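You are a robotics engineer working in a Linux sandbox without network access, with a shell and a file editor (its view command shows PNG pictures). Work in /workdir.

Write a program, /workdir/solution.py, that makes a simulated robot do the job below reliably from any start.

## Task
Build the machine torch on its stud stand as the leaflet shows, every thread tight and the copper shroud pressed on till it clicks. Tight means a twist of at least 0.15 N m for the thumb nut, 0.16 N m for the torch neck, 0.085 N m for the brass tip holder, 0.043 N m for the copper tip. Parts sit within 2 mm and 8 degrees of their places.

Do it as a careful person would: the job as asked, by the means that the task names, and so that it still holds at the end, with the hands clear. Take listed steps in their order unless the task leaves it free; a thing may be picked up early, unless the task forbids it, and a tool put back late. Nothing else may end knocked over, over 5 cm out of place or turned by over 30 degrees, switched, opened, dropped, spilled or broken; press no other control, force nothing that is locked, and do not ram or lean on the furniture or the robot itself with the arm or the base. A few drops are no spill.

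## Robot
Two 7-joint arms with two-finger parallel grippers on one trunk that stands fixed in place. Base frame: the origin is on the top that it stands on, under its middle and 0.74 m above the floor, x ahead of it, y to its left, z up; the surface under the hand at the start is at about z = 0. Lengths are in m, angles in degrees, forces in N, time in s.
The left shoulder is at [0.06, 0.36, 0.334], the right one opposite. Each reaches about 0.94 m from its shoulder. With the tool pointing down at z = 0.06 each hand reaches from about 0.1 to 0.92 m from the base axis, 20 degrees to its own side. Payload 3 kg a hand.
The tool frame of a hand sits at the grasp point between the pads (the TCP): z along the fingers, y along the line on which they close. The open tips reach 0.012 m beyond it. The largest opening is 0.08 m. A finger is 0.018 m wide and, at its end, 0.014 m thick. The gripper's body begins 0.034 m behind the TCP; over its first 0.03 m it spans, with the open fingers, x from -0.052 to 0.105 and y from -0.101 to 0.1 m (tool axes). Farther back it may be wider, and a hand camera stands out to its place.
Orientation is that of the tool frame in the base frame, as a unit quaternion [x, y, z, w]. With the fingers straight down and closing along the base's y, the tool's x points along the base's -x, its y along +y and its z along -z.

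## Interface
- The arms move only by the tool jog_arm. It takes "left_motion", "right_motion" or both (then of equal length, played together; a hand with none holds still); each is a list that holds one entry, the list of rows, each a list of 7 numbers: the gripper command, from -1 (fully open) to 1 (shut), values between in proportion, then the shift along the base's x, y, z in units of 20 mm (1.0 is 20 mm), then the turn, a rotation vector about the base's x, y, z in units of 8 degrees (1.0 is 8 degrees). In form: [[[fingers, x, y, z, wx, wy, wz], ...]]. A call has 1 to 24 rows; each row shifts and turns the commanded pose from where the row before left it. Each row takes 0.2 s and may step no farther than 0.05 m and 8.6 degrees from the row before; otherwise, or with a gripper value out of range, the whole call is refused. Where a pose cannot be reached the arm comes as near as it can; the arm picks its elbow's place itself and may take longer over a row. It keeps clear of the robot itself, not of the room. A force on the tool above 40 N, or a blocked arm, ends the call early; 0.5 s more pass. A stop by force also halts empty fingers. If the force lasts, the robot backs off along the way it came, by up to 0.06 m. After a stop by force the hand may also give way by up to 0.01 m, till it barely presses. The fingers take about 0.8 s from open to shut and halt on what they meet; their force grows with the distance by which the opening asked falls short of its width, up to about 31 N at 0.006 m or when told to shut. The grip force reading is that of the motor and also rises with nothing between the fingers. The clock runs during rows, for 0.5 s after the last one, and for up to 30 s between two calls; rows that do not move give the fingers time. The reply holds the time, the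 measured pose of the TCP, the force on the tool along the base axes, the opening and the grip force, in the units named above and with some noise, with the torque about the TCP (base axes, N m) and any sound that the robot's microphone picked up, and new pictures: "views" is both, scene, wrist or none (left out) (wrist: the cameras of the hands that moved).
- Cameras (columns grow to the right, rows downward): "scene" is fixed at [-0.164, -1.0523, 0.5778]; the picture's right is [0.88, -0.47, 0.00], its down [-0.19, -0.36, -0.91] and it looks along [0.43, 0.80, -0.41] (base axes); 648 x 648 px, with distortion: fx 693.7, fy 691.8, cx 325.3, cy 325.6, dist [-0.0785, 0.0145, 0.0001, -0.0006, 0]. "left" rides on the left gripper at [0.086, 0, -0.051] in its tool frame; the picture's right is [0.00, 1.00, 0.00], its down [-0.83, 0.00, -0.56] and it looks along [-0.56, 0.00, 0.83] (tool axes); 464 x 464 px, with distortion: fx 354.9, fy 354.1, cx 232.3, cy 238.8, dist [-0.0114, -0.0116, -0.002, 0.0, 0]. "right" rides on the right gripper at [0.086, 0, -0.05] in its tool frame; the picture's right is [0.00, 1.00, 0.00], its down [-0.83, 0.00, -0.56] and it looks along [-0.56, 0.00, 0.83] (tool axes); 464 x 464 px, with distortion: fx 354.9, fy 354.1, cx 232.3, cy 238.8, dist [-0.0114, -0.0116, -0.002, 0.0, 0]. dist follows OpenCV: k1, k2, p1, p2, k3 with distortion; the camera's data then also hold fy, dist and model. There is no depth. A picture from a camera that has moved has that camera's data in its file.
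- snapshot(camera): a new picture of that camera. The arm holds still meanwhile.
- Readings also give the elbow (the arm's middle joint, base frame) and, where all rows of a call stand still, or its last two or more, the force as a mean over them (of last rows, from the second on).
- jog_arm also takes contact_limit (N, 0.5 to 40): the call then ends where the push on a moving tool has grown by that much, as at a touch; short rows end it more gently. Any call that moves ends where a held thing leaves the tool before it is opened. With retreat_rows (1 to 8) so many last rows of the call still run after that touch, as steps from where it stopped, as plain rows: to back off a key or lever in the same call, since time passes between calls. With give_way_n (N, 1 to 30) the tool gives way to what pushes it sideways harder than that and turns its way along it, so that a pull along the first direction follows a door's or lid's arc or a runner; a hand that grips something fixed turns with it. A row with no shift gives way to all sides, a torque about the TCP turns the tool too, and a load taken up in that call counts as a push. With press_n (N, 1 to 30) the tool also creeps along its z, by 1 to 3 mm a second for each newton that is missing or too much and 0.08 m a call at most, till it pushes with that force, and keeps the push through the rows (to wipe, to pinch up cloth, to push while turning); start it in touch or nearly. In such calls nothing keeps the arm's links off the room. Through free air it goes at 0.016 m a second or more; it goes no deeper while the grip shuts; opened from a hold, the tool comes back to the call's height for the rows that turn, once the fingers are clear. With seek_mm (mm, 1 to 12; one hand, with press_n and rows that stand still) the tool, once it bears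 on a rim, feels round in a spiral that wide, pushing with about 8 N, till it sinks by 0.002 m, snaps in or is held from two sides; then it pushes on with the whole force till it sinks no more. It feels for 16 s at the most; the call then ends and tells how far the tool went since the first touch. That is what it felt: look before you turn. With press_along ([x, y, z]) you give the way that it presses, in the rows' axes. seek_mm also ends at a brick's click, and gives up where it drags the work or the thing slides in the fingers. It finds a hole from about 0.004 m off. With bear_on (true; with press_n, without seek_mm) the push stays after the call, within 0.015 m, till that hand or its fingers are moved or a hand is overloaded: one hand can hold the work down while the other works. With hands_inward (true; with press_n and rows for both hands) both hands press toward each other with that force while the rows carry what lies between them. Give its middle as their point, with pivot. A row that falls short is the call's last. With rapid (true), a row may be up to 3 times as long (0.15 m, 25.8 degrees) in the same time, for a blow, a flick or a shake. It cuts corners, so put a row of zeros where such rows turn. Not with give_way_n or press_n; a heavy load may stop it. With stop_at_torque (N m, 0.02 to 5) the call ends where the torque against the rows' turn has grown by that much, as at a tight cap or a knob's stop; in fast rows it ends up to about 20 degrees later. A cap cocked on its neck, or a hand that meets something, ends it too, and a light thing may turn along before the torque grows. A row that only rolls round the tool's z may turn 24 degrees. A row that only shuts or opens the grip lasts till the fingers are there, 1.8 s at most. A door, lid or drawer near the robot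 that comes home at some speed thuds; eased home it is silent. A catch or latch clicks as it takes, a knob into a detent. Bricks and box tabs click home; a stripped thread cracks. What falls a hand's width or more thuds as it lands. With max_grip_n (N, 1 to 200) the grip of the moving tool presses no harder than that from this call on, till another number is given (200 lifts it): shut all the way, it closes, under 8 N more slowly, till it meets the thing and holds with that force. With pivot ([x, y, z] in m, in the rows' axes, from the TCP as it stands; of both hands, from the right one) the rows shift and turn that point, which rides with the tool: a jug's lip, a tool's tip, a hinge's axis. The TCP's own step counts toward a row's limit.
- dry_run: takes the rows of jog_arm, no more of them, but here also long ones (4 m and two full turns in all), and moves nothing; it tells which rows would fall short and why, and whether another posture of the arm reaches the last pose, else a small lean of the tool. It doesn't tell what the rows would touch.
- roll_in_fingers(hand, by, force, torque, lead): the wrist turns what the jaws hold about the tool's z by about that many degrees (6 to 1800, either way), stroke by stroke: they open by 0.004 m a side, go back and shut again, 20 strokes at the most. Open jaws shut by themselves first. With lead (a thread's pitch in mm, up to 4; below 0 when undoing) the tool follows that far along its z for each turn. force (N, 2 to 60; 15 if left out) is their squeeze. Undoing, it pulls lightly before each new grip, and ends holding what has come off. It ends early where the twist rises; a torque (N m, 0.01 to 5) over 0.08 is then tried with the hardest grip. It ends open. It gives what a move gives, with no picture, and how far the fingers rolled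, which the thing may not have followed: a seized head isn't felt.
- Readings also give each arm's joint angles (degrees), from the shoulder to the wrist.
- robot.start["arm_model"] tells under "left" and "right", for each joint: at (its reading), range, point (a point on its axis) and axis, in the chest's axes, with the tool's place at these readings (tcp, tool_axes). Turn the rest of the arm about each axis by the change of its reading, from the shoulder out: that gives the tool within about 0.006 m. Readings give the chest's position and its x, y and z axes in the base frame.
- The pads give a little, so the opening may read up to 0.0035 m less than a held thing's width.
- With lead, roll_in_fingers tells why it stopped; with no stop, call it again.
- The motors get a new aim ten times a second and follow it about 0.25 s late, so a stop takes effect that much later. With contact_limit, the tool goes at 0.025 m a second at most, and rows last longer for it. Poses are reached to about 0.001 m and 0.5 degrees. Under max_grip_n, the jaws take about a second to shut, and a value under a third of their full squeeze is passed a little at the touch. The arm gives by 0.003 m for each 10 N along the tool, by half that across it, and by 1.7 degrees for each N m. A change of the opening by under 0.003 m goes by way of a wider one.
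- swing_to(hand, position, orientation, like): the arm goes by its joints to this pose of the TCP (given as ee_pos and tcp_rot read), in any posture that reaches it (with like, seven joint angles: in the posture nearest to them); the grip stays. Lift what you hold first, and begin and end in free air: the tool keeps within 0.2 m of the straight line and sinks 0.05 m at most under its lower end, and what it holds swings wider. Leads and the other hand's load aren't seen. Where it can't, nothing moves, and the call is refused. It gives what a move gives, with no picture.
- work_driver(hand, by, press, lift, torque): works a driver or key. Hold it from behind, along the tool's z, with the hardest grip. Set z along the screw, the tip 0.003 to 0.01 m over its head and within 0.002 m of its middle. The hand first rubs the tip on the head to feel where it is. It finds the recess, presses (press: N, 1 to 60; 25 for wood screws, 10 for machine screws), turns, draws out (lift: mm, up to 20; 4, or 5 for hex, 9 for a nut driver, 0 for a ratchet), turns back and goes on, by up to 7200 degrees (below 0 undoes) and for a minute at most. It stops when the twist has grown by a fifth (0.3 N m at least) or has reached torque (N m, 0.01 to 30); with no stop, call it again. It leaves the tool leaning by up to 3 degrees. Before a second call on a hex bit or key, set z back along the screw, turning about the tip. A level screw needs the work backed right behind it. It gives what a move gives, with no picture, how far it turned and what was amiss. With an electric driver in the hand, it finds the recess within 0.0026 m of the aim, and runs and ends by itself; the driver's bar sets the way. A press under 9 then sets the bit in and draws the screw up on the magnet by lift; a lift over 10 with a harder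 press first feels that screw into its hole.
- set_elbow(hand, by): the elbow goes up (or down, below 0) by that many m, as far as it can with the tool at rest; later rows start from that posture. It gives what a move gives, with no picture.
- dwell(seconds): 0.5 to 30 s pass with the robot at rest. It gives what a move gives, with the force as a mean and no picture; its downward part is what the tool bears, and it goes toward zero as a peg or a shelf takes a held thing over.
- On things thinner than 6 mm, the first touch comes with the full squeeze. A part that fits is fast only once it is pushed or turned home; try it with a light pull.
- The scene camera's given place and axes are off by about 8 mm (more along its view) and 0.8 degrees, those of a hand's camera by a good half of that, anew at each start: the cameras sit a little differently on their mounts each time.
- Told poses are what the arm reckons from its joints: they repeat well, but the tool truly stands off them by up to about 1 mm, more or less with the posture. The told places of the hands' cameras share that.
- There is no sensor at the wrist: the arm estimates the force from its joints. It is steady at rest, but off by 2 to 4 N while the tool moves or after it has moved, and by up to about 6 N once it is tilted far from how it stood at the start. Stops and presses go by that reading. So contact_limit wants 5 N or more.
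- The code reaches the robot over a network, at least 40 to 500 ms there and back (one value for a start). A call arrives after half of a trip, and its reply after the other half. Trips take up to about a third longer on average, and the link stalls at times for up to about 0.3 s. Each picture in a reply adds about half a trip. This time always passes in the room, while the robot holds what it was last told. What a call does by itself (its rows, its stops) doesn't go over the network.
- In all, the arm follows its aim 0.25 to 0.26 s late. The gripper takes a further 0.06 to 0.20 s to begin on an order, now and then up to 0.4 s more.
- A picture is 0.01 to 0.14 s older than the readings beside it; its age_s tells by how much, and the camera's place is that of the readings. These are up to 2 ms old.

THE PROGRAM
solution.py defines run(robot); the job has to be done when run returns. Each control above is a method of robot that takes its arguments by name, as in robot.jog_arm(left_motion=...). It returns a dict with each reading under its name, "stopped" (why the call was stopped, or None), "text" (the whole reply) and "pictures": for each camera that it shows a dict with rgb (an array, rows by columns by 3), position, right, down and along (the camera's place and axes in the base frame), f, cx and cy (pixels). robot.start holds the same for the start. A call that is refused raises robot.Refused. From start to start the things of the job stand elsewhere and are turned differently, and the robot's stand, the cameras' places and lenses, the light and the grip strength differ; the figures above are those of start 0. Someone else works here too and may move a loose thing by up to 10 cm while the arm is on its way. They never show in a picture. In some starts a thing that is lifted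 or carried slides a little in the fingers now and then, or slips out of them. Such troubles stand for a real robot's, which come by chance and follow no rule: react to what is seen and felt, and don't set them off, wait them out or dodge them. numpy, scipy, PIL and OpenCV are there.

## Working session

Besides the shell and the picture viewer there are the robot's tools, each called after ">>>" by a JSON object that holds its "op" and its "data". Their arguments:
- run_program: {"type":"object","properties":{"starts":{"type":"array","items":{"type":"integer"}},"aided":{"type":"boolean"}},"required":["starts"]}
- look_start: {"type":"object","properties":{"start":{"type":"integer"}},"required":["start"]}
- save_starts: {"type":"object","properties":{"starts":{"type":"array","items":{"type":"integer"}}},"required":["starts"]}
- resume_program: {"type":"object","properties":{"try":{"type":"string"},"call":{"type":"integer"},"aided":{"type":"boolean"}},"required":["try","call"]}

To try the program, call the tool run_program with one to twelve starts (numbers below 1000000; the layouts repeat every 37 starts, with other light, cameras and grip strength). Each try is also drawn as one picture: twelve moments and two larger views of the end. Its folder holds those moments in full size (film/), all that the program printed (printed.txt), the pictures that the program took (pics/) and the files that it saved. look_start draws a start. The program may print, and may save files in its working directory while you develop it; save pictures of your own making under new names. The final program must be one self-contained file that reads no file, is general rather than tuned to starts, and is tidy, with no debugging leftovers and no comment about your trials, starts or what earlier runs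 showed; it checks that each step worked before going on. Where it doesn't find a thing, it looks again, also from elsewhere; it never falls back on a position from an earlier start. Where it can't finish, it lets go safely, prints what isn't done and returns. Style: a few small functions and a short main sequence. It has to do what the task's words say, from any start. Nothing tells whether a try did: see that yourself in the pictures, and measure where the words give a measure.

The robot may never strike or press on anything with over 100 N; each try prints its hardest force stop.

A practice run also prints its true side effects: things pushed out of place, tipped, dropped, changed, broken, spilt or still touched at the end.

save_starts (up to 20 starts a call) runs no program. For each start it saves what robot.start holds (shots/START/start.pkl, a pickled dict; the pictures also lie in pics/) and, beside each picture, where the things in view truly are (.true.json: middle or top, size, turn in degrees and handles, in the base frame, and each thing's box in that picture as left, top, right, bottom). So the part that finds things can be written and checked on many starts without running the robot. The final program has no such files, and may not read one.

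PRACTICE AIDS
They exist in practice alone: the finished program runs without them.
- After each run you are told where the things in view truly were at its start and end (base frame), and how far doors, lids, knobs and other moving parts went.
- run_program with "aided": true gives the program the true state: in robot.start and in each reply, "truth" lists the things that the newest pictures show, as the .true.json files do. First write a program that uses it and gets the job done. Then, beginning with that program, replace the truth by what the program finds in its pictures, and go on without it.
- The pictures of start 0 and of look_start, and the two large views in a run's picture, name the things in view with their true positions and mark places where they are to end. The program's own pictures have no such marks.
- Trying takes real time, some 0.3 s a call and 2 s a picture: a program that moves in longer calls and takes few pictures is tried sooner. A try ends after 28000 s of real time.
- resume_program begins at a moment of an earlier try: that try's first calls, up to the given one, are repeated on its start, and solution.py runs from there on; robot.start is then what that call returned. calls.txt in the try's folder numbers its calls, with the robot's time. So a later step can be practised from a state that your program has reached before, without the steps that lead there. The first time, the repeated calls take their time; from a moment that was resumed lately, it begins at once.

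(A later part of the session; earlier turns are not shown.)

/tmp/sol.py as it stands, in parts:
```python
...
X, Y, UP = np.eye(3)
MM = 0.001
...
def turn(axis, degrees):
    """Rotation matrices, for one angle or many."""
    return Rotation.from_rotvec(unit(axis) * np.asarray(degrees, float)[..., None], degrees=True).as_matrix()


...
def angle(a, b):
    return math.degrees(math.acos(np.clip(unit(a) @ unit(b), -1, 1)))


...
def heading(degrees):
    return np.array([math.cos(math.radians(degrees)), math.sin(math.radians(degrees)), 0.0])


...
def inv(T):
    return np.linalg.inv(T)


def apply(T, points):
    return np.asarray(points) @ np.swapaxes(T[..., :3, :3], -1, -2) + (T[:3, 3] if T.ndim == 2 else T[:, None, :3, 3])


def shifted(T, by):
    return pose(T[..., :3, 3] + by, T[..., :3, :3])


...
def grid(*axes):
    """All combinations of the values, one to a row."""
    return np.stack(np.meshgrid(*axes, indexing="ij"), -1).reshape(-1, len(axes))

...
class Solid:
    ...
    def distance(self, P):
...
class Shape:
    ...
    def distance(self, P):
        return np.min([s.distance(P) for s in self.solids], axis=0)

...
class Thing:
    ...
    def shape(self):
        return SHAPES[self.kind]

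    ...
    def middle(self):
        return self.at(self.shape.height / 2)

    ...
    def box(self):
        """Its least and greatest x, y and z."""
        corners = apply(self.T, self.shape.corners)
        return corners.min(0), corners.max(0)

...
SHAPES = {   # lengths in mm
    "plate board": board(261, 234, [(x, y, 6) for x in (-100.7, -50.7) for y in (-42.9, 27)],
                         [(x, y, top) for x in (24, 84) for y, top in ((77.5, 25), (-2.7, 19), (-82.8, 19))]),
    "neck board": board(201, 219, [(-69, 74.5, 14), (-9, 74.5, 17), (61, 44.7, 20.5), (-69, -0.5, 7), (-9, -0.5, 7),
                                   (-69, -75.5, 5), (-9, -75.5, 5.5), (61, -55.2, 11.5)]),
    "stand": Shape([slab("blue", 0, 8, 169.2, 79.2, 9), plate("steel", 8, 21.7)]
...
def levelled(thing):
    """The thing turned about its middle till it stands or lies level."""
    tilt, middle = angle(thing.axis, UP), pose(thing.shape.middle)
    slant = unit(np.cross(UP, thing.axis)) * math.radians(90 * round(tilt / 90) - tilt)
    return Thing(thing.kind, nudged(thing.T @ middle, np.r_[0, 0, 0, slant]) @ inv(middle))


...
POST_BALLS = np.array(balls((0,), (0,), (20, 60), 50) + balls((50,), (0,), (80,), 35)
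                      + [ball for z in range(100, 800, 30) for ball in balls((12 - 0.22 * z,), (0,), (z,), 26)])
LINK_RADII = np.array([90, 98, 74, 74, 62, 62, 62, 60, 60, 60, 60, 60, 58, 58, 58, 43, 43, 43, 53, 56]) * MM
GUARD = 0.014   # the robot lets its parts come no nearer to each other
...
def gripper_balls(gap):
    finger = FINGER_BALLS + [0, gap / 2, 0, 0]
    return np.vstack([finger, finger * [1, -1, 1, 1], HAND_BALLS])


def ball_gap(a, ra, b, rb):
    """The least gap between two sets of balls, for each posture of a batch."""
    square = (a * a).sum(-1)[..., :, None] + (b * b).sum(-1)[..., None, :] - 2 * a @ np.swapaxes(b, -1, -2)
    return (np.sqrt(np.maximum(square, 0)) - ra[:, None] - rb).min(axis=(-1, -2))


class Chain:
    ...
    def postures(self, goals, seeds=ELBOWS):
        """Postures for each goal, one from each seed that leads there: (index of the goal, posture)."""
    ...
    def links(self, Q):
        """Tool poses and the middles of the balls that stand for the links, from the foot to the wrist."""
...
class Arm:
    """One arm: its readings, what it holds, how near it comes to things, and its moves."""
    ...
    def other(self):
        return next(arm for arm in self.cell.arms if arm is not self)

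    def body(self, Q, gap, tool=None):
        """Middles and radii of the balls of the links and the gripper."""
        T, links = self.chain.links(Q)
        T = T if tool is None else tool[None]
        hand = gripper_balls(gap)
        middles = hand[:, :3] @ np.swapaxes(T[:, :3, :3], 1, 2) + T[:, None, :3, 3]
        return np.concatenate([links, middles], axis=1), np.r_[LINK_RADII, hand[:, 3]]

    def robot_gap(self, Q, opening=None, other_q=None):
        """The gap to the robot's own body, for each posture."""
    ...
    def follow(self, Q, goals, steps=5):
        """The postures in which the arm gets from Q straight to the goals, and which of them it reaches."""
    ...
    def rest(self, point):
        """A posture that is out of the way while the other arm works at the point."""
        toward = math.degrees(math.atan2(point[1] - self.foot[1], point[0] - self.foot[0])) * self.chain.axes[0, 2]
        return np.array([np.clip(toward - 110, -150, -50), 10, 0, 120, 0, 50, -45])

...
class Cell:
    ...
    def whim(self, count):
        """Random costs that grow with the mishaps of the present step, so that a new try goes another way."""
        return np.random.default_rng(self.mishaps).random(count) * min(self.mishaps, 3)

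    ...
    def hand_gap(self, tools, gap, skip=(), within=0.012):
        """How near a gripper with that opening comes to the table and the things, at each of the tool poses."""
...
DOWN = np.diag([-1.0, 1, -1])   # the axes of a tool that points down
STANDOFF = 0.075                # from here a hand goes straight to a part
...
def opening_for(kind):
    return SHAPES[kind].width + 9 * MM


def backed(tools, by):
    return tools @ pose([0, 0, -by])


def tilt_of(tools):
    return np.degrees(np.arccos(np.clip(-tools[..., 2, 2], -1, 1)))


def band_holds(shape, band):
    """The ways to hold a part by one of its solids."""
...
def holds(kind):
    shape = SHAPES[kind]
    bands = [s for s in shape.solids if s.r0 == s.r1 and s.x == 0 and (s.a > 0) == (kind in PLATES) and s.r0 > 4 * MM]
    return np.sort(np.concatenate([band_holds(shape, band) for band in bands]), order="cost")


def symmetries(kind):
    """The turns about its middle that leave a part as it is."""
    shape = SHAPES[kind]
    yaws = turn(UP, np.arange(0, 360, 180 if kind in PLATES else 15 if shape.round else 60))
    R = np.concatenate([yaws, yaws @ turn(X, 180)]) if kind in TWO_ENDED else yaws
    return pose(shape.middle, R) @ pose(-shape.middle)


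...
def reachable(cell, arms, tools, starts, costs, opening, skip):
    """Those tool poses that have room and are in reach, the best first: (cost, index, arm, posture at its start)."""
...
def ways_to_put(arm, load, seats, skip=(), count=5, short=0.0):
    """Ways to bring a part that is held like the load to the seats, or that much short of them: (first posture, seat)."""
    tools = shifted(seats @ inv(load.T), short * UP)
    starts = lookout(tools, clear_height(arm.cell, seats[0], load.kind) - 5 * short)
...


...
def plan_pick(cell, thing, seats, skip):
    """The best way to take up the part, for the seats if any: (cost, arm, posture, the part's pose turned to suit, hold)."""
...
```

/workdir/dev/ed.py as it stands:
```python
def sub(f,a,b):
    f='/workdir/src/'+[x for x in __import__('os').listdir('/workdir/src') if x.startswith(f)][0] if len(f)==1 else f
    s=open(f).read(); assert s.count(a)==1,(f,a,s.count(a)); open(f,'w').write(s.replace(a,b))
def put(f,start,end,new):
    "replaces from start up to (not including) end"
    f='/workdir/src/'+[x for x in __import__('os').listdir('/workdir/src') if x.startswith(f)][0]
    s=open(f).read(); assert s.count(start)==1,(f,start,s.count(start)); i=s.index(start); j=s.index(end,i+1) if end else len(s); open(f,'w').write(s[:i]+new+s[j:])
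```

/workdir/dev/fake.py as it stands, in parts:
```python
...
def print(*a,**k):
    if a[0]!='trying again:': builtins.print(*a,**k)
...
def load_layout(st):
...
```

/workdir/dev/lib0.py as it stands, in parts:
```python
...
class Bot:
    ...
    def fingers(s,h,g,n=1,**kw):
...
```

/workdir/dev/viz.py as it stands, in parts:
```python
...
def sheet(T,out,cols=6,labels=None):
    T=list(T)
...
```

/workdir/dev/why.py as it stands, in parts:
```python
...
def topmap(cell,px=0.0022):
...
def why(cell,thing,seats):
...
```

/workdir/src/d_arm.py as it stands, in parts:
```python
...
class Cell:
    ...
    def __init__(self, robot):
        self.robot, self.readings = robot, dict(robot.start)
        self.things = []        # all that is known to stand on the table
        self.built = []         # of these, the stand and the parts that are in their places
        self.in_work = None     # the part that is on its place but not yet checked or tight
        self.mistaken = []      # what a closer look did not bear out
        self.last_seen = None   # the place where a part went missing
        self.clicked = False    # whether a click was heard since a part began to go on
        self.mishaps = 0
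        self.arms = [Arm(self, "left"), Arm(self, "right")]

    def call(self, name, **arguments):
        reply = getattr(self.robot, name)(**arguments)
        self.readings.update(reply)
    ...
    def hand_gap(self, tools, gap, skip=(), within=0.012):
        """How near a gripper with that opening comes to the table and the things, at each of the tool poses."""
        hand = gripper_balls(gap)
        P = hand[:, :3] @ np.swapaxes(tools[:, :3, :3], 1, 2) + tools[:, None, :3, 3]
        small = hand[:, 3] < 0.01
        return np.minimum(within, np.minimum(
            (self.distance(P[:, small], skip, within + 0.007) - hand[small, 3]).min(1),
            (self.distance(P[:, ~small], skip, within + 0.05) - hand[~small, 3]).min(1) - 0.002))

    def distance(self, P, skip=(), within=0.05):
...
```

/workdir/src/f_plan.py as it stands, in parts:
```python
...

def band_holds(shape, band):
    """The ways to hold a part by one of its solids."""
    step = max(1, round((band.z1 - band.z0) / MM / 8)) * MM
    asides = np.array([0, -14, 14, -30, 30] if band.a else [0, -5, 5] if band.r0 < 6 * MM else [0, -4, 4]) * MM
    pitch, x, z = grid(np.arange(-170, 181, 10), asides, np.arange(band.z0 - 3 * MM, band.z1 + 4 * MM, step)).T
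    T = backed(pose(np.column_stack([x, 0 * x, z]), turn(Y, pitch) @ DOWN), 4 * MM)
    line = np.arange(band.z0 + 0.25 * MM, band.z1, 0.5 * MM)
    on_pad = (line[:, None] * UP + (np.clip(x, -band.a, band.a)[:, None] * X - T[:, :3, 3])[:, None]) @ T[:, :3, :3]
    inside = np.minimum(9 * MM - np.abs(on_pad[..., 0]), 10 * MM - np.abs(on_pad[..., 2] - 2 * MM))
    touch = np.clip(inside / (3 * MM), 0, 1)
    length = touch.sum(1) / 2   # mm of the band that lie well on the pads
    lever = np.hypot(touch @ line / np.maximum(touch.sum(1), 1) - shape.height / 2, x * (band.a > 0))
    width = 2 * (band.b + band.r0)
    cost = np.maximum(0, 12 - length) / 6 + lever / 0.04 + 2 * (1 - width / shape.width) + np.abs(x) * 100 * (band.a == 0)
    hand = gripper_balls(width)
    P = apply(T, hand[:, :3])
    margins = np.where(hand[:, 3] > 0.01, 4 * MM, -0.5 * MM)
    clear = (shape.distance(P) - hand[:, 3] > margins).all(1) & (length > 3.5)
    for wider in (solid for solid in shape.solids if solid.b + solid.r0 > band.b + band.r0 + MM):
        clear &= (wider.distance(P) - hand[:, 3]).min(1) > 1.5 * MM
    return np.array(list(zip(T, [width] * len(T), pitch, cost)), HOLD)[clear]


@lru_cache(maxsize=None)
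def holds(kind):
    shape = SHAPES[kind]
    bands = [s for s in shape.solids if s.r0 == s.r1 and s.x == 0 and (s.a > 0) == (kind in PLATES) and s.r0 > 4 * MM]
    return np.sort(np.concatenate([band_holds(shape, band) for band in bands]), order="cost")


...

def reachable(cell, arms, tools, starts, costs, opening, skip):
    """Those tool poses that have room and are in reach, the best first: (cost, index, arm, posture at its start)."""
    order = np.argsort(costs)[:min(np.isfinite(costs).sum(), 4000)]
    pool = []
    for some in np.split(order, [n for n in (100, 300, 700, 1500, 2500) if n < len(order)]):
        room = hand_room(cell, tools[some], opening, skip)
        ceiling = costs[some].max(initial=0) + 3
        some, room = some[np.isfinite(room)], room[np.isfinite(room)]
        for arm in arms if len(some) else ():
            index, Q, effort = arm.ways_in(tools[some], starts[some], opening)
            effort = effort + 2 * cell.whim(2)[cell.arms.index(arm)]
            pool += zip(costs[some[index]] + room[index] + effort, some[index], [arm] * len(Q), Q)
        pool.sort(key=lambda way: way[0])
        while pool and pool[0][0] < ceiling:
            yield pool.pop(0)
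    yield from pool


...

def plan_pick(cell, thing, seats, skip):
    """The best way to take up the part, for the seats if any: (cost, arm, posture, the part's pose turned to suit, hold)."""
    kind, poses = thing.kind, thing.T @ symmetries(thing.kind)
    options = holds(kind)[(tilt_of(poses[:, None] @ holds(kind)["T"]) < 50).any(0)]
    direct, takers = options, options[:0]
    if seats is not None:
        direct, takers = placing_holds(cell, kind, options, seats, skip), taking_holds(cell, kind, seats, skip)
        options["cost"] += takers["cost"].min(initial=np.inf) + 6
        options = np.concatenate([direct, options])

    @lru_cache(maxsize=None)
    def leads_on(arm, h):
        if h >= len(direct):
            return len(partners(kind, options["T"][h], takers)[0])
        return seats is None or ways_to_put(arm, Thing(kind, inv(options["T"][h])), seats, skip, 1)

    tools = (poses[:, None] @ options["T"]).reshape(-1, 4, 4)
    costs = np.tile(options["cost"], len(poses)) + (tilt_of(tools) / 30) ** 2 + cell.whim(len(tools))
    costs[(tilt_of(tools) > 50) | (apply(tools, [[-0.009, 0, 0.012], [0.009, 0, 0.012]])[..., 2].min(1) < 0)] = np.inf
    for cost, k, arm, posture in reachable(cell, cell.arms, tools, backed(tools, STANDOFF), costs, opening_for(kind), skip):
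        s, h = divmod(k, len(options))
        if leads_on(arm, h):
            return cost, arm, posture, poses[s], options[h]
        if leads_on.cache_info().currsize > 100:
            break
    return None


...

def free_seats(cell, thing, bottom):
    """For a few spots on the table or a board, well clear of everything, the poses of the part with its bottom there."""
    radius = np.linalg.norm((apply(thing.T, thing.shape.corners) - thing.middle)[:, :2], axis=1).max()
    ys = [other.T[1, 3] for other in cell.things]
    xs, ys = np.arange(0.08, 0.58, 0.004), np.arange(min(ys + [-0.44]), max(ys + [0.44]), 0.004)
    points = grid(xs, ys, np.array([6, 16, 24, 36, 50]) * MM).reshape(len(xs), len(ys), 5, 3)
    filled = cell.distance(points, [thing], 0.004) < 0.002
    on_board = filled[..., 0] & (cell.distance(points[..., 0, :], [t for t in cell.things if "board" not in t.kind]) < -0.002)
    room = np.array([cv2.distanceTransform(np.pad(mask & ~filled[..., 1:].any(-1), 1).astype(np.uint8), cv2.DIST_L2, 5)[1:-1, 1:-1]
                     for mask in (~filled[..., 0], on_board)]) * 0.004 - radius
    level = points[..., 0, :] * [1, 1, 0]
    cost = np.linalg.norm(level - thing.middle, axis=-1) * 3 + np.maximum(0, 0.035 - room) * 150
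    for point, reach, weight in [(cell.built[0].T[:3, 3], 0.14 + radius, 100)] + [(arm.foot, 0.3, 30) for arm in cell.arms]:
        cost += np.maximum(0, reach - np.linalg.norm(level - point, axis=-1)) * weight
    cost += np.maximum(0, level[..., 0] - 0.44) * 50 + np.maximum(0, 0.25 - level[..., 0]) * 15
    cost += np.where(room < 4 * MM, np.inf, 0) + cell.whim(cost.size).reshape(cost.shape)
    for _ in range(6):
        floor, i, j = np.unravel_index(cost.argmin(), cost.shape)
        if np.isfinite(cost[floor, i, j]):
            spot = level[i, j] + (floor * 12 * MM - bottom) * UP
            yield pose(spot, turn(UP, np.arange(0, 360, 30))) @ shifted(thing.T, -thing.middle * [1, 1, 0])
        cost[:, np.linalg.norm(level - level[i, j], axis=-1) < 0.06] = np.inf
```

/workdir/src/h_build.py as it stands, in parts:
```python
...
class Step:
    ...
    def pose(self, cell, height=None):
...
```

```bash
cd /workdir; cat dev/why.py; sleep 420; cut -c1-420 /tmp/f1 /tmp/f2
```

```text
import os; os.environ['NORUN']='1'
exec(open('/workdir/dev/fake.py').read())
def topmap(cell,px=0.0022):
    xs,ys=np.arange(0.62,-0.06,-px),np.arange(0.66,-0.66,-px); im=np.full((len(xs),len(ys),3),200,'uint8')
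    C={'blue':(150,90,40),'red':(0,0,220),'copper':(40,90,190),'brass':(40,170,190),'yellow':(0,230,255),'steel':(150,140,140),'white':(255,255,255),'black':(30,30,30)}
    L=[(apply(t.T,s.corners),s) for t in cell.things for s in t.shape.solids]
    for P,s in sorted(L,key=lambda a:a[0][:,2].max()):
        xy=np.column_stack([(0.66-P[:,1])/px,(0.62-P[:,0])/px]).round().astype(np.int32); h=cv2.convexHull(xy)
        cv2.fillConvexPoly(im,h,C[s.colour]); cv2.polylines(im,[h],True,(0,0,0),1)
    return im
def advance(cell,n):
    "pretend the first n steps are done"
    for step in STEPS[:n]:
        t=max([t for t in cell.loose if t.kind==step.kind],key=lambda t:t.score); t.T=step.pose(cell); cell.built.append(t)
def why(cell,thing,seats):
    kind=thing.kind; poses=thing.T@symmetries(kind); skip=[thing]
    print(kind,(thing.middle*1000).round(),'tilt',round(angle(thing.axis,UP)),'r',[round(np.linalg.norm((thing.middle-a.foot)[:2]),3) for a in cell.arms],'bottom',round(thing.box[0][2]*1000,1))
    o=holds(kind)[(tilt_of(poses[:,None]@holds(kind)['T'])<50).any(0)]
    d=placing_holds(cell,kind,o,seats,skip) if seats is not None else o
    print(' options',len(o),'direct',len(d),np.unique(d['pitch']),'takers',len(taking_holds(cell,kind,seats,skip)) if seats is not None else '')
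    for name,oo in (('direct',d),('any',o)):
        tools=(poses[:,None]@oo['T']).reshape(-1,4,4); ok=(tilt_of(tools)<=50)&(apply(tools,[[-0.009,0,0.012],[0.009,0,0.012]])[...,2].min(1)>=0)
        tools=tools[ok]
        if not len(tools): print('  ',name,'none'); continue
        room=np.isfinite(hand_room(cell,tools,opening_for(kind),skip)); tools=tools[room]
        s=f'  {name}: tilt ok {ok.sum()} room {room.sum()}'
        tools=tools[::1+len(tools)//600]
        for a in cell.arms:
            if len(tools):
                i,Q=a.chain.postures(tools); w=a.ways_in(tools,backed(tools,STANDOFF),opening_for(kind))[0]
                g=a.robot_gap(Q,opening_for(kind),a.other.rest(thing.middle)).max()*1000 if len(Q) else 0
                s+=f' | {a.side} ik {len(set(i))} gap {g:.0f} ways {len(set(w))}'
        print(s)
21 ok 62s calls 624 swings 299 spring:6.9/p-150/t30 spring:5.2/p170/t13 spring:4.2/p-10/t17 nut:8.2/p70/t20 ring:4.6/p180/t0 the hand finds no way to set the insulator ring down ring:5.1/p180/t0
22 ok 38s calls 535 swings 226 spring:5.3/p180/t0 spring:1.8/p180/t5 spring:5.6/p10/t10 ring:2.2/p180/t0
29 ok 54s calls 590 swings 264 ASIDE-spring spring:1.6/p180/t0 nut:2.8/p10/t10 nut:5.6/p-60/t30 ring:5.6/p170/t10 diffuser:5.0/p-20/t20
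25 FAILED thumb nut too many mishaps 525s calls 296 swings 150 spring:8.8/p160/t25 the hands have no room for the thumb nut
27 FAILED die spring too many mishaps 90s calls 281 swings 172 ASIDE-diffuser diffuser:0.6/p180/t0 spring:7.4/p-30/t30 the hands have no room for the die spring
18 ok 47s calls 582 swings 275 spring:6.8/p-20/t20 spring:1.5/p180/t0 spring:5.8/p-170/t10 spring:1.5/p180/t0 ring:2.0/p180/t0
20 ok 54s calls 604 swings 280 ASIDE-diffuser spring:6.8/p160/t20 nut:5.5/p70/t20 ring:4.0/p180/t0 holder:2.8/p-10/t10
23 ok 81s calls 666 swings 305 plate:8.1/p10/t10 housing:2.9/p-20/t19 spring:2.8/p-170/t10 spring:13.3/p160/t20 HO the hand finds no way to set the die spring down spring:4.2/p-170/t10 SHORT left [ 81.  12. -21. 161. 122.  -5. 118.] slide lower SHORT left [ 81.  12. -21. 161. 122.  -5. 118.] set_fingers let_go SHORT left [ 58.   7.   2. 163. 119. -10. 121.] slide back_off spring:2.6/p170/t12 plate:3.8/p-10/t17 nut:9.
30 ok 63s calls 638 swings 283 ASIDE-holder holder:1.2/p-10/t10 ASIDE-plate plate:2.3/p-20/t24 spring:1.8/p180/t0 nut:6.3/p-20/t17 ring:2.1/p180/t0 the hand finds no way to set the copper tip down
19 ok 44s calls 592 swings 270 spring:12.0/p80/t10 HO ring:2.5/p180/t0 diffuser:3.6/p-90/t0
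12 FAILED  too many mishaps 98s calls 91 swings 64 ASIDE-ring ring:2.3/p180/t0 the hands have no room for the insulating plate
15 FAILED  too many mishaps 143s calls 38 swings 23 ASIDE-plate the hands have no room for the insulating plate
11 FAILED spring housing too many mishaps 34s calls 72 swings 39 ASIDE-holder holder:1.7/p-10/t10 the hands have no room for the spring housing
13 FAILED copper tip too many mishaps 106s calls 503 swings 238 neck:5.7/p-20/t20 ring:2.4/p180/t0 holder:2.1/p-10/t10 diffuser:2.3/p10/t10 the hands have no room for the copper tip
0 FAILED thumb nut too many mishaps 110s calls 414 swings 244 ASIDE-plate plate:0.9/p10/t14 ASIDE-spring spring:1.8/p180/t0 SHORT right [ -12.   -8.   62.  172.   31.   13. -250.] slide back_off spring:9.8/p-90/t3 HO the hands have no room for the thumb nut GUARD -27 back_off GUARD -27 back_off
1 FAILED die spring too many mishaps 86s calls 267 swings 156 spring:4.9/p170/t10 spring:2.7/p180/t0 spring:5.5/p170/t10 the hands have no room for the die spring
10 FAILED copper tip too many mishaps 101s calls 639 swings 340 ASIDE-diffuser diffuser:1.2/p-170/t10 housing:2.2/p-10/t10 neck:6.2/p-80/t18 ring:2.1/p180/t0 the hands have no room for the copper tip
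9 ok 60s calls 657 swings 319 ASIDE-holder plate:5.5/p10/t10 SHORT right [  28.   17.   -9.  157. -100.  -12. -150.] slide back_off spring:2.6/p-170/t10 spring:3.4/p-10/t10 nut:3.4/p-20/t20 the hands have no room for the torch neck neck:10.1/p-30/t30 ring:6.4/p170/t10
4 FAILED thumb nut too many mishaps 111s calls 321 swings 163 spring:11.5/p-100/t10 HO the hands have no room for the thumb nut
2 ok 48s calls 600 swings 278 ASIDE-diffuser diffuser:1.5/p-170/t10 SHORT right [ 101.   -2.  -61.  172.  -10.    9. -100.] slide reach SHORT right [ 104.   -0.  -61.  172.   -2.    8. -106.] slide reach SHORT right [ 111.   -0.  -68.  172.   -0.    8. -107.] slide back_off spring:1.5/p180/t0 nut:4.4/p10/t10 ring:2.0/p180/t0 diffuser:1.5/p180/t0 tip:1.8/p-10/t10 shroud:6.7/p-30/t30
3 ok 47s calls 570 swings 259 spring:3.9/p180/t0 nut:5.8/p-10/t34 ring:2.0/p180/t0 holder:1.6/p-10/t10
5 ok 52s calls 603 swings 252 ASIDE-neck neck:1.1/p-70/t1 nut:3.3/p-20/t20 neck:4.5/p-90/t0 GUARD 6 back_off GUARD 6 come_down ring:3.3/p180/t0 holder:6.9/p170/t10 HO tip:4.6/p80/t10
6 ok 47s calls 551 swings 241 spring:1.5/p180/t0 nut:4.0/p-10/t10 neck:2.7/p-10/t10 ring:2.2/p180/t0 shroud:3.9/p70/t20
```

```bash
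cd /workdir; cat > /tmp/w1.py <<'E'
exec(open('/workdir/dev/why.py').read())
CASES=[('25','thumb nut'),('27','die spring'),('12','insulating plate'),('15','insulating plate'),('11','spring housing'),('13','copper tip'),('0','thumb nut'),('1','die spring'),('10','copper tip'),('4','thumb nut'),('9','torch neck')]
T=[];L=[]
for st,kind in CASES:
    cell=load_layout(st)
    c=[t for t in cell.loose if t.kind==kind]
    if len(c)>1:
        c=[t for t in c if plan_pick(cell,t,None,cell.loose) is None] or c
    for t in c:
        px=0.0008; im=topmap(cell,px); im=cv2.copyMakeBorder(im,200,200,200,200,0)
        u,v=int((0.66-t.middle[1])/px)+200,int((0.62-t.middle[0])/px)+200
        cv2.circle(im,(u,v),30,(255,0,255),1)
        T.append(im[v-170:v+170,u-170:u+170].copy()); L.append(f'{st} {kind} {(t.middle*1000).round()} t{angle(t.axis,UP):.0f}')
        why(cell,t,None)
sheet(T,'/tmp/a.png',4,L)
E
OMP_NUM_THREADS=1 python3 /tmp/w1.py x; tail -n +11 /tmp/f1 | cut -c1-400; tail -n +14 /tmp/f2 | cut -c1-400
```

```text
thumb nut [119.  19.   7.] tilt 6 r [np.float64(0.346), np.float64(0.384)] bottom -1.1
 options 528 direct 528 [-50. -40. -30. -20. -10.   0.  10.  20.  30.  40.  50.] takers 
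  direct: tilt ok 4488 room 2575 | left ik 504 gap 11 ways 0 | right ik 506 gap 11 ways 0
  any: tilt ok 4488 room 2575 | left ik 504 gap 11 ways 0 | right ik 506 gap 11 ways 0
die spring [149. 278.  12.] tilt 0 r [np.float64(0.121), np.float64(0.644)] bottom 1.5
 options 613 direct 613 [-170. -160. -150. -140. -130.  -50.  -40.  -30.  -20.  -10.    0.   10.   20.   30.   40.   50.  130.  140.  150.  160.  170.  180.] takers 
  direct: tilt ok 6888 room 370 | left ik 316 gap 4 ways 0 | right ik 370 gap 4 ways 0
  any: tilt ok 6888 room 370 | left ik 316 gap 4 ways 0 | right ik 370 gap 4 ways 0
insulating plate [209. 273.  23.] tilt 0 r [np.float64(0.173), np.float64(0.65)] bottom 18.2
 options 626 direct 626 [-50. -40. -30. -20. -10.   0.  10.  20.  30.  40.  50.] takers 
  direct: tilt ok 1186 room 384 | left ik 370 gap 53 ways 49 | right ik 384 gap 53 ways 135
  any: tilt ok 1186 room 384 | left ik 370 gap 53 ways 49 | right ik 384 gap 53 ways 135
insulating plate [164.  17.  24.] tilt 0 r [np.float64(0.358), np.float64(0.391)] bottom 19.6
 options 626 direct 626 [-50. -40. -30. -20. -10.   0.  10.  20.  30.  40.  50.] takers 
  direct: tilt ok 1186 room 604 | left ik 245 gap 30 ways 12 | right ik 302 gap 30 ways 12
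  any: tilt ok 1186 room 604 | left ik 245 gap 30 ways 12 | right ik 302 gap 30 ways 12
spring housing [490. 122.   8.] tilt 0 r [np.float64(0.491), np.float64(0.646)] bottom 0.2
 options 450 direct 450 [-50. -40. -30. -20. -10.   0.  10.  20.  30.  40.  50.] takers 
  direct: tilt ok 396 room 0
  any: tilt ok 396 room 0
copper tip [257. -93.  12.] tilt 90 r [np.float64(0.494), np.float64(0.332)] bottom 7.3
 options 664 direct 664 [-140. -130. -120. -110. -100.  -90.  -80.  -70.  -60.  -50.   50.   60.   70.   80.   90.  100.  110.  120.  130.  140.] takers 
  direct: tilt ok 2768 room 0
  any: tilt ok 2768 room 0
thumb nut [ 166. -347.    6.] tilt 7 r [np.float64(0.715), np.float64(0.107)] bottom -1.9
 options 528 direct 528 [-50. -40. -30. -20. -10.   0.  10.  20.  30.  40.  50.] takers 
  direct: tilt ok 3992 room 9 | left ik 9 gap -10 ways 0 | right ik 9 gap -10 ways 0
  any: tilt ok 3992 room 9 | left ik 9 gap -10 ways 0 | right ik 9 gap -10 ways 0
die spring [178. 385.  12.] tilt 0 r [np.float64(0.12), np.float64(0.754)] bottom 1.4
 options 613 direct 613 [-170. -160. -150. -140. -130.  -50.  -40.  -30.  -20.  -10.    0.   10.   20.   30.   40.   50.  130.  140.  150.  160.  170.  180.] takers 
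  direct: tilt ok 6888 room 272 | left ik 250 gap 6 ways 0 | right ik 174 gap 5 ways 0
  any: tilt ok 6888 room 272 | left ik 250 gap 6 ways 0 | right ik 174 gap 5 ways 0
copper tip [ 179. -360.   14.] tilt 0 r [np.float64(0.73), np.float64(0.119)] bottom -0.2
 options 361 direct 361 [-50. -40. -30. -20. -10.   0.  10.  20.  30.  40.  50.] takers 
  direct: tilt ok 5136 room 117 | left ik 55 gap 3 ways 0 | right ik 94 gap 3 ways 0
  any: tilt ok 5136 room 117 | left ik 55 gap 3 ways 0 | right ik 94 gap 3 ways 0
thumb nut [ 184. -346.    7.] tilt 8 r [np.float64(0.718), np.float64(0.125)] bottom -0.9
 options 528 direct 528 [-50. -40. -30. -20. -10.   0.  10.  20.  30.  40.  50.] takers 
  direct: tilt ok 4738 room 161 | left ik 147 gap 3 ways 0 | right ik 139 gap 3 ways 0
  any: tilt ok 4738 room 161 | left ik 147 gap 3 ways 0 | right ik 139 gap 3 ways 0
torch neck [ 171. -390.   41.] tilt 0 r [np.float64(0.758), np.float64(0.115)] bottom -0.5
 options 467 direct 467 [-50. -40. -30. -20. -10.   0.  10.  20.  30.  40.  50.] takers 
  direct: tilt ok 9600 room 2726 | left ik 364 gap 20 ways 5 | right ik 193 gap 16 ways 0
  any: tilt ok 9600 room 2726 | left ik 364 gap 20 ways 5 | right ik 193 gap 16 ways 0
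24 ok 45s calls 546 swings 236 spring:5.6/p-170/t10 spring:3.2/p180/t0 nut:2.7/p10/t10 ring:2.4/p180/t0 shroud:1.0/p-10/t10
26 ok 51s calls 540 swings 233 SHORT right [-11.  -2.  59. 172.  13.   9.  65.] slide reach SHORT right [-14.  -1.  60. 172.   6.   8.  70.] slide reach SHORT right [-18.  -1.  64. 172.   7.   8.  69.] slide back_off spring:3.9/p170/t10 neck:8.6/p90/t15 ring:2.1/p180/t0 shroud:4.3/p100/t10
7 ok 68s calls 665 swings 325 spring:4.8/p-10/t10 spring:6.2/p170/t10 nut:5.0/p-20/t12 nut:6.2/p-30/t24 ring:2.0/p180/t0 the hand finds no way to set the gas diffuser down diffuser:2.6/p180/t0 shroud:5.4/p80/t10 the hand finds no way to set the copper shroud down shroud:6.2/p90/t0
8 ok 49s calls 596 swings 276 housing:4.1/p-10/t12 spring:3.1/p180/t0 spring:2.5/p180/t0 nut:9.2/p-110/t20 HO ring:5.4/p-160/t20 holder:2.0/p-10/t10 diffuser:5.4/p80/t10
```

View /tmp/a.png

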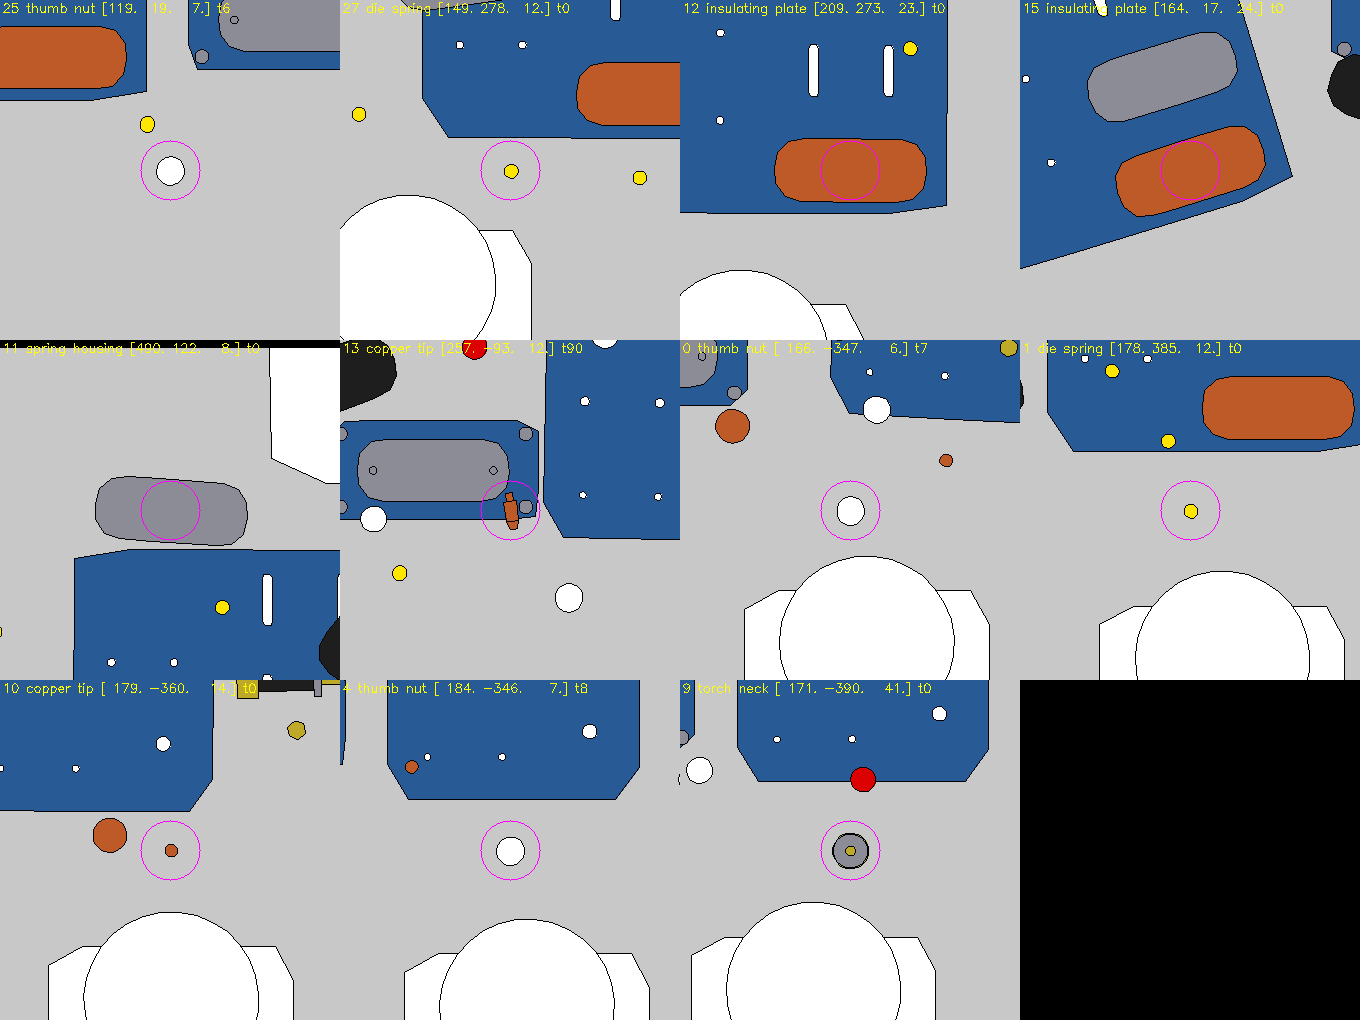

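```bash
cd /workdir; cat > /tmp/w2.py <<'E'
exec(open('/workdir/dev/why.py').read())
CASES=[('25','thumb nut',119),('27','die spring',149),('0','thumb nut',166),('1','die spring',178),('10','copper tip',179),('4','thumb nut',184)]
for st,kind,x0 in CASES[int(sys.argv[1])::2]:
    cell=load_layout(st)
    t=min([t for t in cell.loose if t.kind==kind],key=lambda t:abs(t.middle[0]*1000-x0))
    top={'thumb nut':14,'die spring':22.5,'copper tip':22}[kind]*MM; t=levelled(t)
    print(st,kind,t.middle.round(3))
    for inset in (4,2):   # how far inside the pad's corner the top of the band (less inset) is
      for roll in (0,12):
        G=grid(np.arange(0,360,7.5),np.arange(-60,61,5),np.array([-roll,roll] if roll else [0]),np.array([-1,0,1]),np.array([0,4,8]))
        R=turn(UP,G[:,0])@turn(X,G[:,2])@turn(Y,G[:,1])@DOWN
        p=np.r_[t.middle[:2],top-inset*MM]-G[:,4:5]*MM*UP
        on=np.column_stack([G[:,3]*(9-inset),0*G[:,3],12-inset+0*G[:,3]])*MM
        T=pose(p-np.einsum('nij,nj->ni',R,on),R)
        op=t.shape.width+0.007
        ok=cell.hand_gap(T,op,cell.loose,0.006)>0.0005
        T,G=T[ok],G[ok]
        # cheap prefilter
        s=''
        for a in cell.arms:
            hb=gripper_balls(op); P=apply(T,hb[:,:3]); 
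            base=np.vstack([b.body(b.q,0.08)[0][0,:4] for b in cell.arms]+[POST_BALLS[:,:3]]); br=np.r_[LINK_RADII[:4],LINK_RADII[:4],POST_BALLS[:,3]]
            g0=ball_gap(P,hb[:,3],base,br); k=np.argsort(-g0)[:500]
            i,Q=a.chain.postures(T[k])
            if len(Q):
                g=a.robot_gap(Q,op,a.other.rest(t.middle)); j=g.argmax(); s+=f' | {a.side} n>14:{(g>0.014).sum()} best {g[j]*1000:.0f} {G[k][i[j]]} q {Q[j].round()}'
        print('  inset',inset,'roll',roll,'hand-only best %.0f'%(g0.max()*1000),s,flush=True)
E
export OMP_NUM_THREADS=1; python3 /tmp/w2.py 0 > /tmp/o1 & python3 /tmp/w2.py 1 > /tmp/o2; wait; cat /tmp/o1 /tmp/o2;  tail -n +13 /tmp/f1 | cut -c1-400; tail -n +16 /tmp/f2 | cut -c1-400
```

```text
25 thumb nut [0.119 0.019 0.007]
  inset 4 roll 0 hand-only best 21  | left n>14:53 best 21 [75. 50.  0. -1.  0.] q [ 68.  19.   1. 162. 146.  51.  -1.] | right n>14:57 best 21 [75. 50.  0. -1.  0.] q [ 79.  37.   0. 119.   4.  74.   2.]
  inset 4 roll 12 hand-only best 8  | left n>14:0 best 8 [337.5  15.  -12.   -1.    0. ] q [ 26.  26.  46. 161.  22.   2.  23.] | right n>14:0 best 8 [337.5  15.  -12.   -1.    0. ] q [ 29.  29.  40. 150. -10.  20. 102.]
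  inset 2 roll 0 hand-only best 23  | left n>14:150 best 23 [67.5 50.   0.  -1.   0. ] q [107.  22. -34. 163. 137.  59.  10.] | right n>14:147 best 23 [67.5 50.   0.  -1.   0. ] q [ 77.  36.   0. 120.   8.  74.   4.]
  inset 2 roll 12 hand-only best 32  | left n>14:276 best 32 [60. 45. 12. -1.  0.] q [ -3.  47.  61. 151. 113.   7.  -2.] | right n>14:240 best 32 [60. 45. 12. -1.  0.] q [107.  39. -33. 124.  38.  75. -21.]
0 thumb nut [ 0.166 -0.347  0.006]
  inset 4 roll 0 hand-only best -1  | left n>14:0 best 0 [45. 50.  0. -1.  0.] q [ 99.  57. -30.  92. 103.  58.  50.] | right n>14:0 best 1 [322.5  50.    0.   -1.    0. ] q [ 30.  23. -34. 169.  47.  52. -19.]
27 die spring [0.149 0.278 0.012]
  inset 4 roll 0 hand-only best 18  | left n>14:23 best 18 [270.  50.   0.   1.   0.] q [136.  33. -47. 169.  26.  44. -35.] | right n>14:9 best 18 [270.  50.   0.   1.   0.] q [ 88.  42.  -5. 110. 161.  23.  16.]
  inset 4 roll 12 hand-only best 19  | left n>14:70 best 21 [277.5  40.  -12.    0.    0. ] q [ 10.  15.  34. 172. -36.  42.  -4.] | right n>14:104 best 21 [277.5  40.  -12.    0.    0. ] q [ 73.  42.  11. 108. 112.  15.  57.]
  inset 2 roll 0 hand-only best 19  | left n>14:41 best 21 [270.  50.   0.   1.   0.] q [110.  21. -34. 170.  -2.  41. -15.] | right n>14:16 best 21 [270.  50.   0.   1.   0.] q [ 88.  41.  -5. 110. 161.  23.  16.]
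  inset 2 roll 12 hand-only best 22  | left n>14:199 best 25 [277.5  40.  -12.    1.    0. ] q [ 11.  16.  34. 171. -35.  42.  -4.] | right n>14:319 best 25 [277.5  40.  -12.    1.    0. ] q [  51.   53.   19.  116.  -53.  -22. -160.]
1 die spring [0.178 0.385 0.012]
  inset 4 roll 0 hand-only best 10  | left n>14:0 best 10 [60. 45.  0.  0.  0.] q [ 11.  17. -34. 171.  48.  48. -15.] | right n>14:0 best 7 [187.5 -25.    0.    0.    0. ] q [  50.   89.   66.   46.  -47.   77. -101.]
  inset 4 roll 12 hand-only best 18  | left n>14:39 best 19 [337.5  45.  -12.   -1.    0. ] q [ 41.  17. -34. 171.   7.  41. -31.] | right n>14:46 best 19 [337.5  45.  -12.   -1.    0. ] q [ 97.  87. -62.  52. 109.  96.  71.]
  inset 2 roll 0 hand-only best 12  | left n>14:0 best 13 [52.5 50.   0.  -1.   0. ] q [ 12.  18. -34. 168.  39.  53. -13.] | right n>14:0 best 12 [180. -25.   0.  -1.   0.] q [  57.   74.   34.   55.  -10.   64. -104.]
  inset 2 roll 12 hand-only best 20  | left n>14:136 best 22 [52.5 40.  12.   1.   0. ] q [ 66.  46. -63. 167.  68.  71. -18.] | right n>14:101 best 21 [330.  40. -12.   0.   0.] q [50. 72. 36. 66.  9. 54. 94.]
4 thumb nut [ 0.184 -0.346  0.007]
  inset 4 roll 0 hand-only best 7  | left n>14:0 best 7 [52.5 35.   0.   0.   0. ] q [  23.   84.   61.   93.  -67.   27. -207.] | right n>14:0 best 4 [187.5 -20.    0.    0.    0. ] q [ -4.  29.  17. 156. 156. -17.  29.]
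  inset 4 roll 12 hand-only best 2  | left n>14:0 best 2 [150. -15.  12.   1.   0.] q [  33.   83.   65.   77.  -57.   61. -114.] | right n>14:0 best 2 [150. -15.  12.   1.   0.] q [ -3.  28.  17. 158. 157. -15.  69.]
  inset 2 roll 0 hand-only best 11  | left n>14:0 best 11 [187.5 -20.    0.   -1.    0. ] q [ 33.  84.  65.  75. -55.  62. -77.] | right n>14:0 best 11 [187.5 -20.    0.   -1.    0. ] q [  19.   29.  -18.  155. -158.  -18.  -28.]
  inset 2 roll 12 hand-only best 19  | left n>14:14 best 21 [45. 35. 12.  0.  0.] q [ 44.  63.  37.  88.   9.  34. 104.] | right n>14:8 best 17 [322.5  35.  -12.    0.    0. ] q [ 84.  38. -62. 170.  69.  60. -13.]
31 FAILED torch neck too many mishaps 51s calls 370 swings 149 ASIDE-diffuser diffuser:1.2/p-170/t10 spring:1.5/p180/t0 spring:2.6/p170/t10 nut:8.1/p180/t0 HO neck:5.9/p80/t18 the left arm finds no way to its resting place
14 ok 49s calls 553 swings 243 housing:3.7/p10/t10 spring:1.5/p180/t3 ring:3.2/p180/t0 diffuser:1.3/p170/t10 shroud:6.5/p80/t10Traceback (most recent call last):
  File "/tmp/w2.py", line 27, in <module>
    print('  inset',inset,'roll',roll,'hand-only best %.0f'%(g0.max()*1000),s,flush=True)
                                                             ~~~~~~^^
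    return umr_maximum(a, axis, None, out, keepdims, initial, where)
ValueError: zero-size array to reduction operation maximum which has no identity
```

```bash
cd /workdir; tail -n +13 /tmp/f1 | cut -c1-400; tail -n +16 /tmp/f2 | cut -c1-400; cat > /tmp/e3.py <<'E'
exec(open('/workdir/dev/ed.py').read())
sub('d','''        self.arms = [Arm(self, "left"), Arm(self, "right")]
''','''        self.arms = [Arm(self, "left"), Arm(self, "right")]
        feet = [np.column_stack([arm.chain.links(arm.q)[1][0, :4], LINK_RADII[:4]]) for arm in self.arms]
        self.fixed = np.vstack(feet + [POST_BALLS[:16]])   # balls of those parts of the robot that never move
''')
sub('d','''        """How near a gripper with that opening comes to the table and the things, at each of the tool poses."""''',
'''        """How near a gripper with that opening comes to the table, the things and the robot's base, at each tool pose."""''')
sub('d','''        return np.minimum(within, np.minimum(
            (self.distance(P[:, small], skip, within + 0.007) - hand[small, 3]).min(1),
            (self.distance(P[:, ~small], skip, within + 0.05) - hand[~small, 3]).min(1) - 0.002))
''','''        return np.minimum(within, np.min([
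            (self.distance(P[:, small], skip, within + 0.007) - hand[small, 3]).min(1),
            (self.distance(P[:, ~small], skip, within + 0.05) - hand[~small, 3]).min(1) - 0.002,
            ball_gap(P[:, ~small], hand[~small, 3], self.fixed[:, :3], self.fixed[:, 3]) - GUARD], axis=0))

    def elbow_room(self, P):
        """How far the points are from the nearest of the arms' feet and the post between them, seen from above."""
        return np.min([np.linalg.norm((P - foot)[..., :2], axis=-1) for foot in (self.arms[0].foot, self.arms[1].foot, 0 * X)], axis=0)
''')
put('f','def band_holds(','    T = backed(pose(np.column','''def band_holds(shape, band, scant):
    """The ways to hold a part by one of its solids; if scant, also those with the very tips of the fingers."""
    step = MM * (1 if scant else max(1, round((band.z1 - band.z0) / MM / 8)))
    asides = [0, -14, 14, -30, 30] if band.a else range(-8, 9, 2) if scant else [0, -5, 5] if band.r0 < 6 * MM else [0, -4, 4]
    heights = np.arange(band.z0 - (3 + 4 * scant) * MM, band.z1 + (4 + 4 * scant) * MM, step)
    pitch, x, z = grid(np.arange(-170, 181, 10), np.array(asides) * MM, heights).T
''')
sub('f','& (length > 3.5)','& (length > (1 if scant else 3.5))')
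sub('f','''def holds(kind):''','''def holds(kind, scant=False):''')
sub('f','[band_holds(shape, band) for band in bands]','[band_holds(shape, band, scant) for band in bands]')
sub('f','''def reachable(cell, arms, tools, starts, costs, opening, skip):''','''def reachable(cell, arms, tools, starts, costs, opening, skip, most=4000):''')
sub('f','''    order = np.argsort(costs)[:min(np.isfinite(costs).sum(), 4000)]
    pool = []
    for some in np.split(order, [n for n in (100, 300, 700, 1500, 2500) if n < len(order)]):''','''    order = np.argsort(costs)[:min(np.isfinite(costs).sum(), most)]
    pool = []
    for some in np.split(order, [n for n in (100, 300, 700, *range(1500, most, 1250)) if n < len(order)]):''')
sub('f','def plan_pick(cell, thing, seats, skip):','def plan_pick(cell, thing, seats, skip, scant=False):')
sub('f','''    options = holds(kind)[(tilt_of(poses[:, None] @ holds(kind)["T"]) < 50).any(0)]
''','''    options = holds(kind, scant)
    options = options[(tilt_of(poses[:, None] @ options["T"]) < 50).any(0)]
''')
sub('f','''    for cost, k, arm, posture in reachable(cell, cell.arms, tools, backed(tools, STANDOFF), costs, opening_for(kind), skip):
''','''    starts, most = backed(tools, STANDOFF), 80000 if scant else 4000
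    for cost, k, arm, posture in reachable(cell, cell.arms, tools, starts, costs, opening_for(kind), skip, most):
''')
sub('f','def free_seats(','''def plan_rakes(cell, thing):
    """Strokes by which the torch neck draws the part away from the robot, the best first: (the neck's seats, shift)."""
    rake, corners = SHAPES[RAKE], apply(thing.T, thing.shape.corners) - thing.middle
    spot, plans = thing.middle * [1, 1, 0], []
    outward = max(range(0, 360, 5), key=lambda bearing: cell.elbow_room(spot + 0.02 * heading(bearing)))
    for aside, length, lean, toward in grid(np.arange(-90, 91, 15), [0.02, 0.03, 0.045, 0.06], [25, 35], [-40, 0, 40]):
        way, R = heading(outward + aside), turn(heading(outward + toward + 90), lean)
        body = rake.corners @ R.T
        body[:, 2] += (lift := 2.5 * MM - body[:, 2].min())
        low = body[body[:, 2] < thing.box[1][2] + 2 * MM]
        start = spot + lift * UP - R[:, 2] * [1, 1, 0] * 8 * MM
        start += way * ((corners @ way).min() - (low @ way).max() - (start - spot) @ way - 3 * MM)
        shift = (length + 3 * MM) * way
        swept = start - lift * UP + body + np.array([0.04 * UP, 0.02 * UP, 0 * UP, shift / 2, shift])[:, None]
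        fall = max(0, thing.box[1][2] - thing.shape.width) * np.array([0, 0.5, 1])[:, None]
        ahead = cell.distance(spot + way * (length + fall) + 8 * MM * UP + ABOVE_TABLE, [thing]).min()
        gain = min(cell.elbow_room(spot + way * length), 0.155) - cell.elbow_room(spot)
        if cell.distance(swept, [thing]).min() > 2 * MM and ahead > thing.shape.width / 2 + 2 * MM and gain > 0.008:
            cost = length * 15 - gain * 100 + max(0, 0.03 - ahead) * 100 + abs(toward) / 100
            plans.append((cost, pose(start, R) @ symmetries(RAKE), shift))
    return [plans[k][1:] for k in np.argsort([plan[0] for plan in plans] + cell.whim(len(plans)) / 2)]


def way_to_rake(arm, load, rakes):
    """The first of the strokes that the arm can make with such a load: (first posture, seat, shift)."""
    for seats, shift in rakes[:30]:
        for posture, seat in ways_to_put(arm, load, seats, count=3):
            down, reached = arm.follow(posture, (seat @ inv(load.T))[None])
            trail, drawn = arm.follow(down[:, -1], shifted(seat @ inv(load.T), shift)[None])
            if reached[0] and drawn[0] and arm.robot_gap(trail[0], None, arm.other.rest(seat[:3, 3])).min() > GUARD + 4 * MM:
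                return posture, seat, shift
    return None


def free_seats(''')
E
echo
```

```text
31 FAILED torch neck too many mishaps 51s calls 370 swings 149 ASIDE-diffuser diffuser:1.2/p-170/t10 spring:1.5/p180/t0 spring:2.6/p170/t10 nut:8.1/p180/t0 HO neck:5.9/p80/t18 the left arm finds no way to its resting place
32 ok 45s calls 560 swings 249 neck:3.9/p-10/t10 ring:4.0/p180/t0
33 ok 47s calls 628 swings 295 spring:2.2/p180/t0 spring:6.2/p-20/t20 spring:7.9/p80/t10 GUARD 10 back_off GUARD -21 back_off nut:8.2/p170/t10 HO nut:11.6/p120/t30 HO ring:2.5/p180/t0 tip:2.7/p-10/t10 shroud:4.1/p70/t6
34 ok 54s calls 668 swings 305 ASIDE-holder spring:3.7/p170/t10 spring:2.8/p180/t4 ASIDE-neck neck:1.2/p70/t9 neck:4.5/p80/t10 ring:3.3/p180/t0 shroud:6.3/p100/t18
35 ok 56s calls 640 swings 292 ASIDE-spring spring:1.7/p10/t10 nut:10.7/p180/t0 HO neck:6.5/p-70/t20 ring:2.0/p180/t0 diffuser:3.9/p-80/t10 tip:7.1/p80/t10 shroud:4.5/p-20/t20
14 ok 49s calls 553 swings 243 housing:3.7/p10/t10 spring:1.5/p180/t3 ring:3.2/p180/t0 diffuser:1.3/p170/t10 shroud:6.5/p80/t10
16 ok 53s calls 642 swings 306 spring:10.1/p100/t10 HO neck:5.3/p-10/t10 ring:4.0/p170/t10 the hand finds no way to set the copper shroud down
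17 ok 43s calls 547 swings 236 spring:1.8/p180/t10 nut:3.8/p-20/t27 ring:4.7/p180/t0
```

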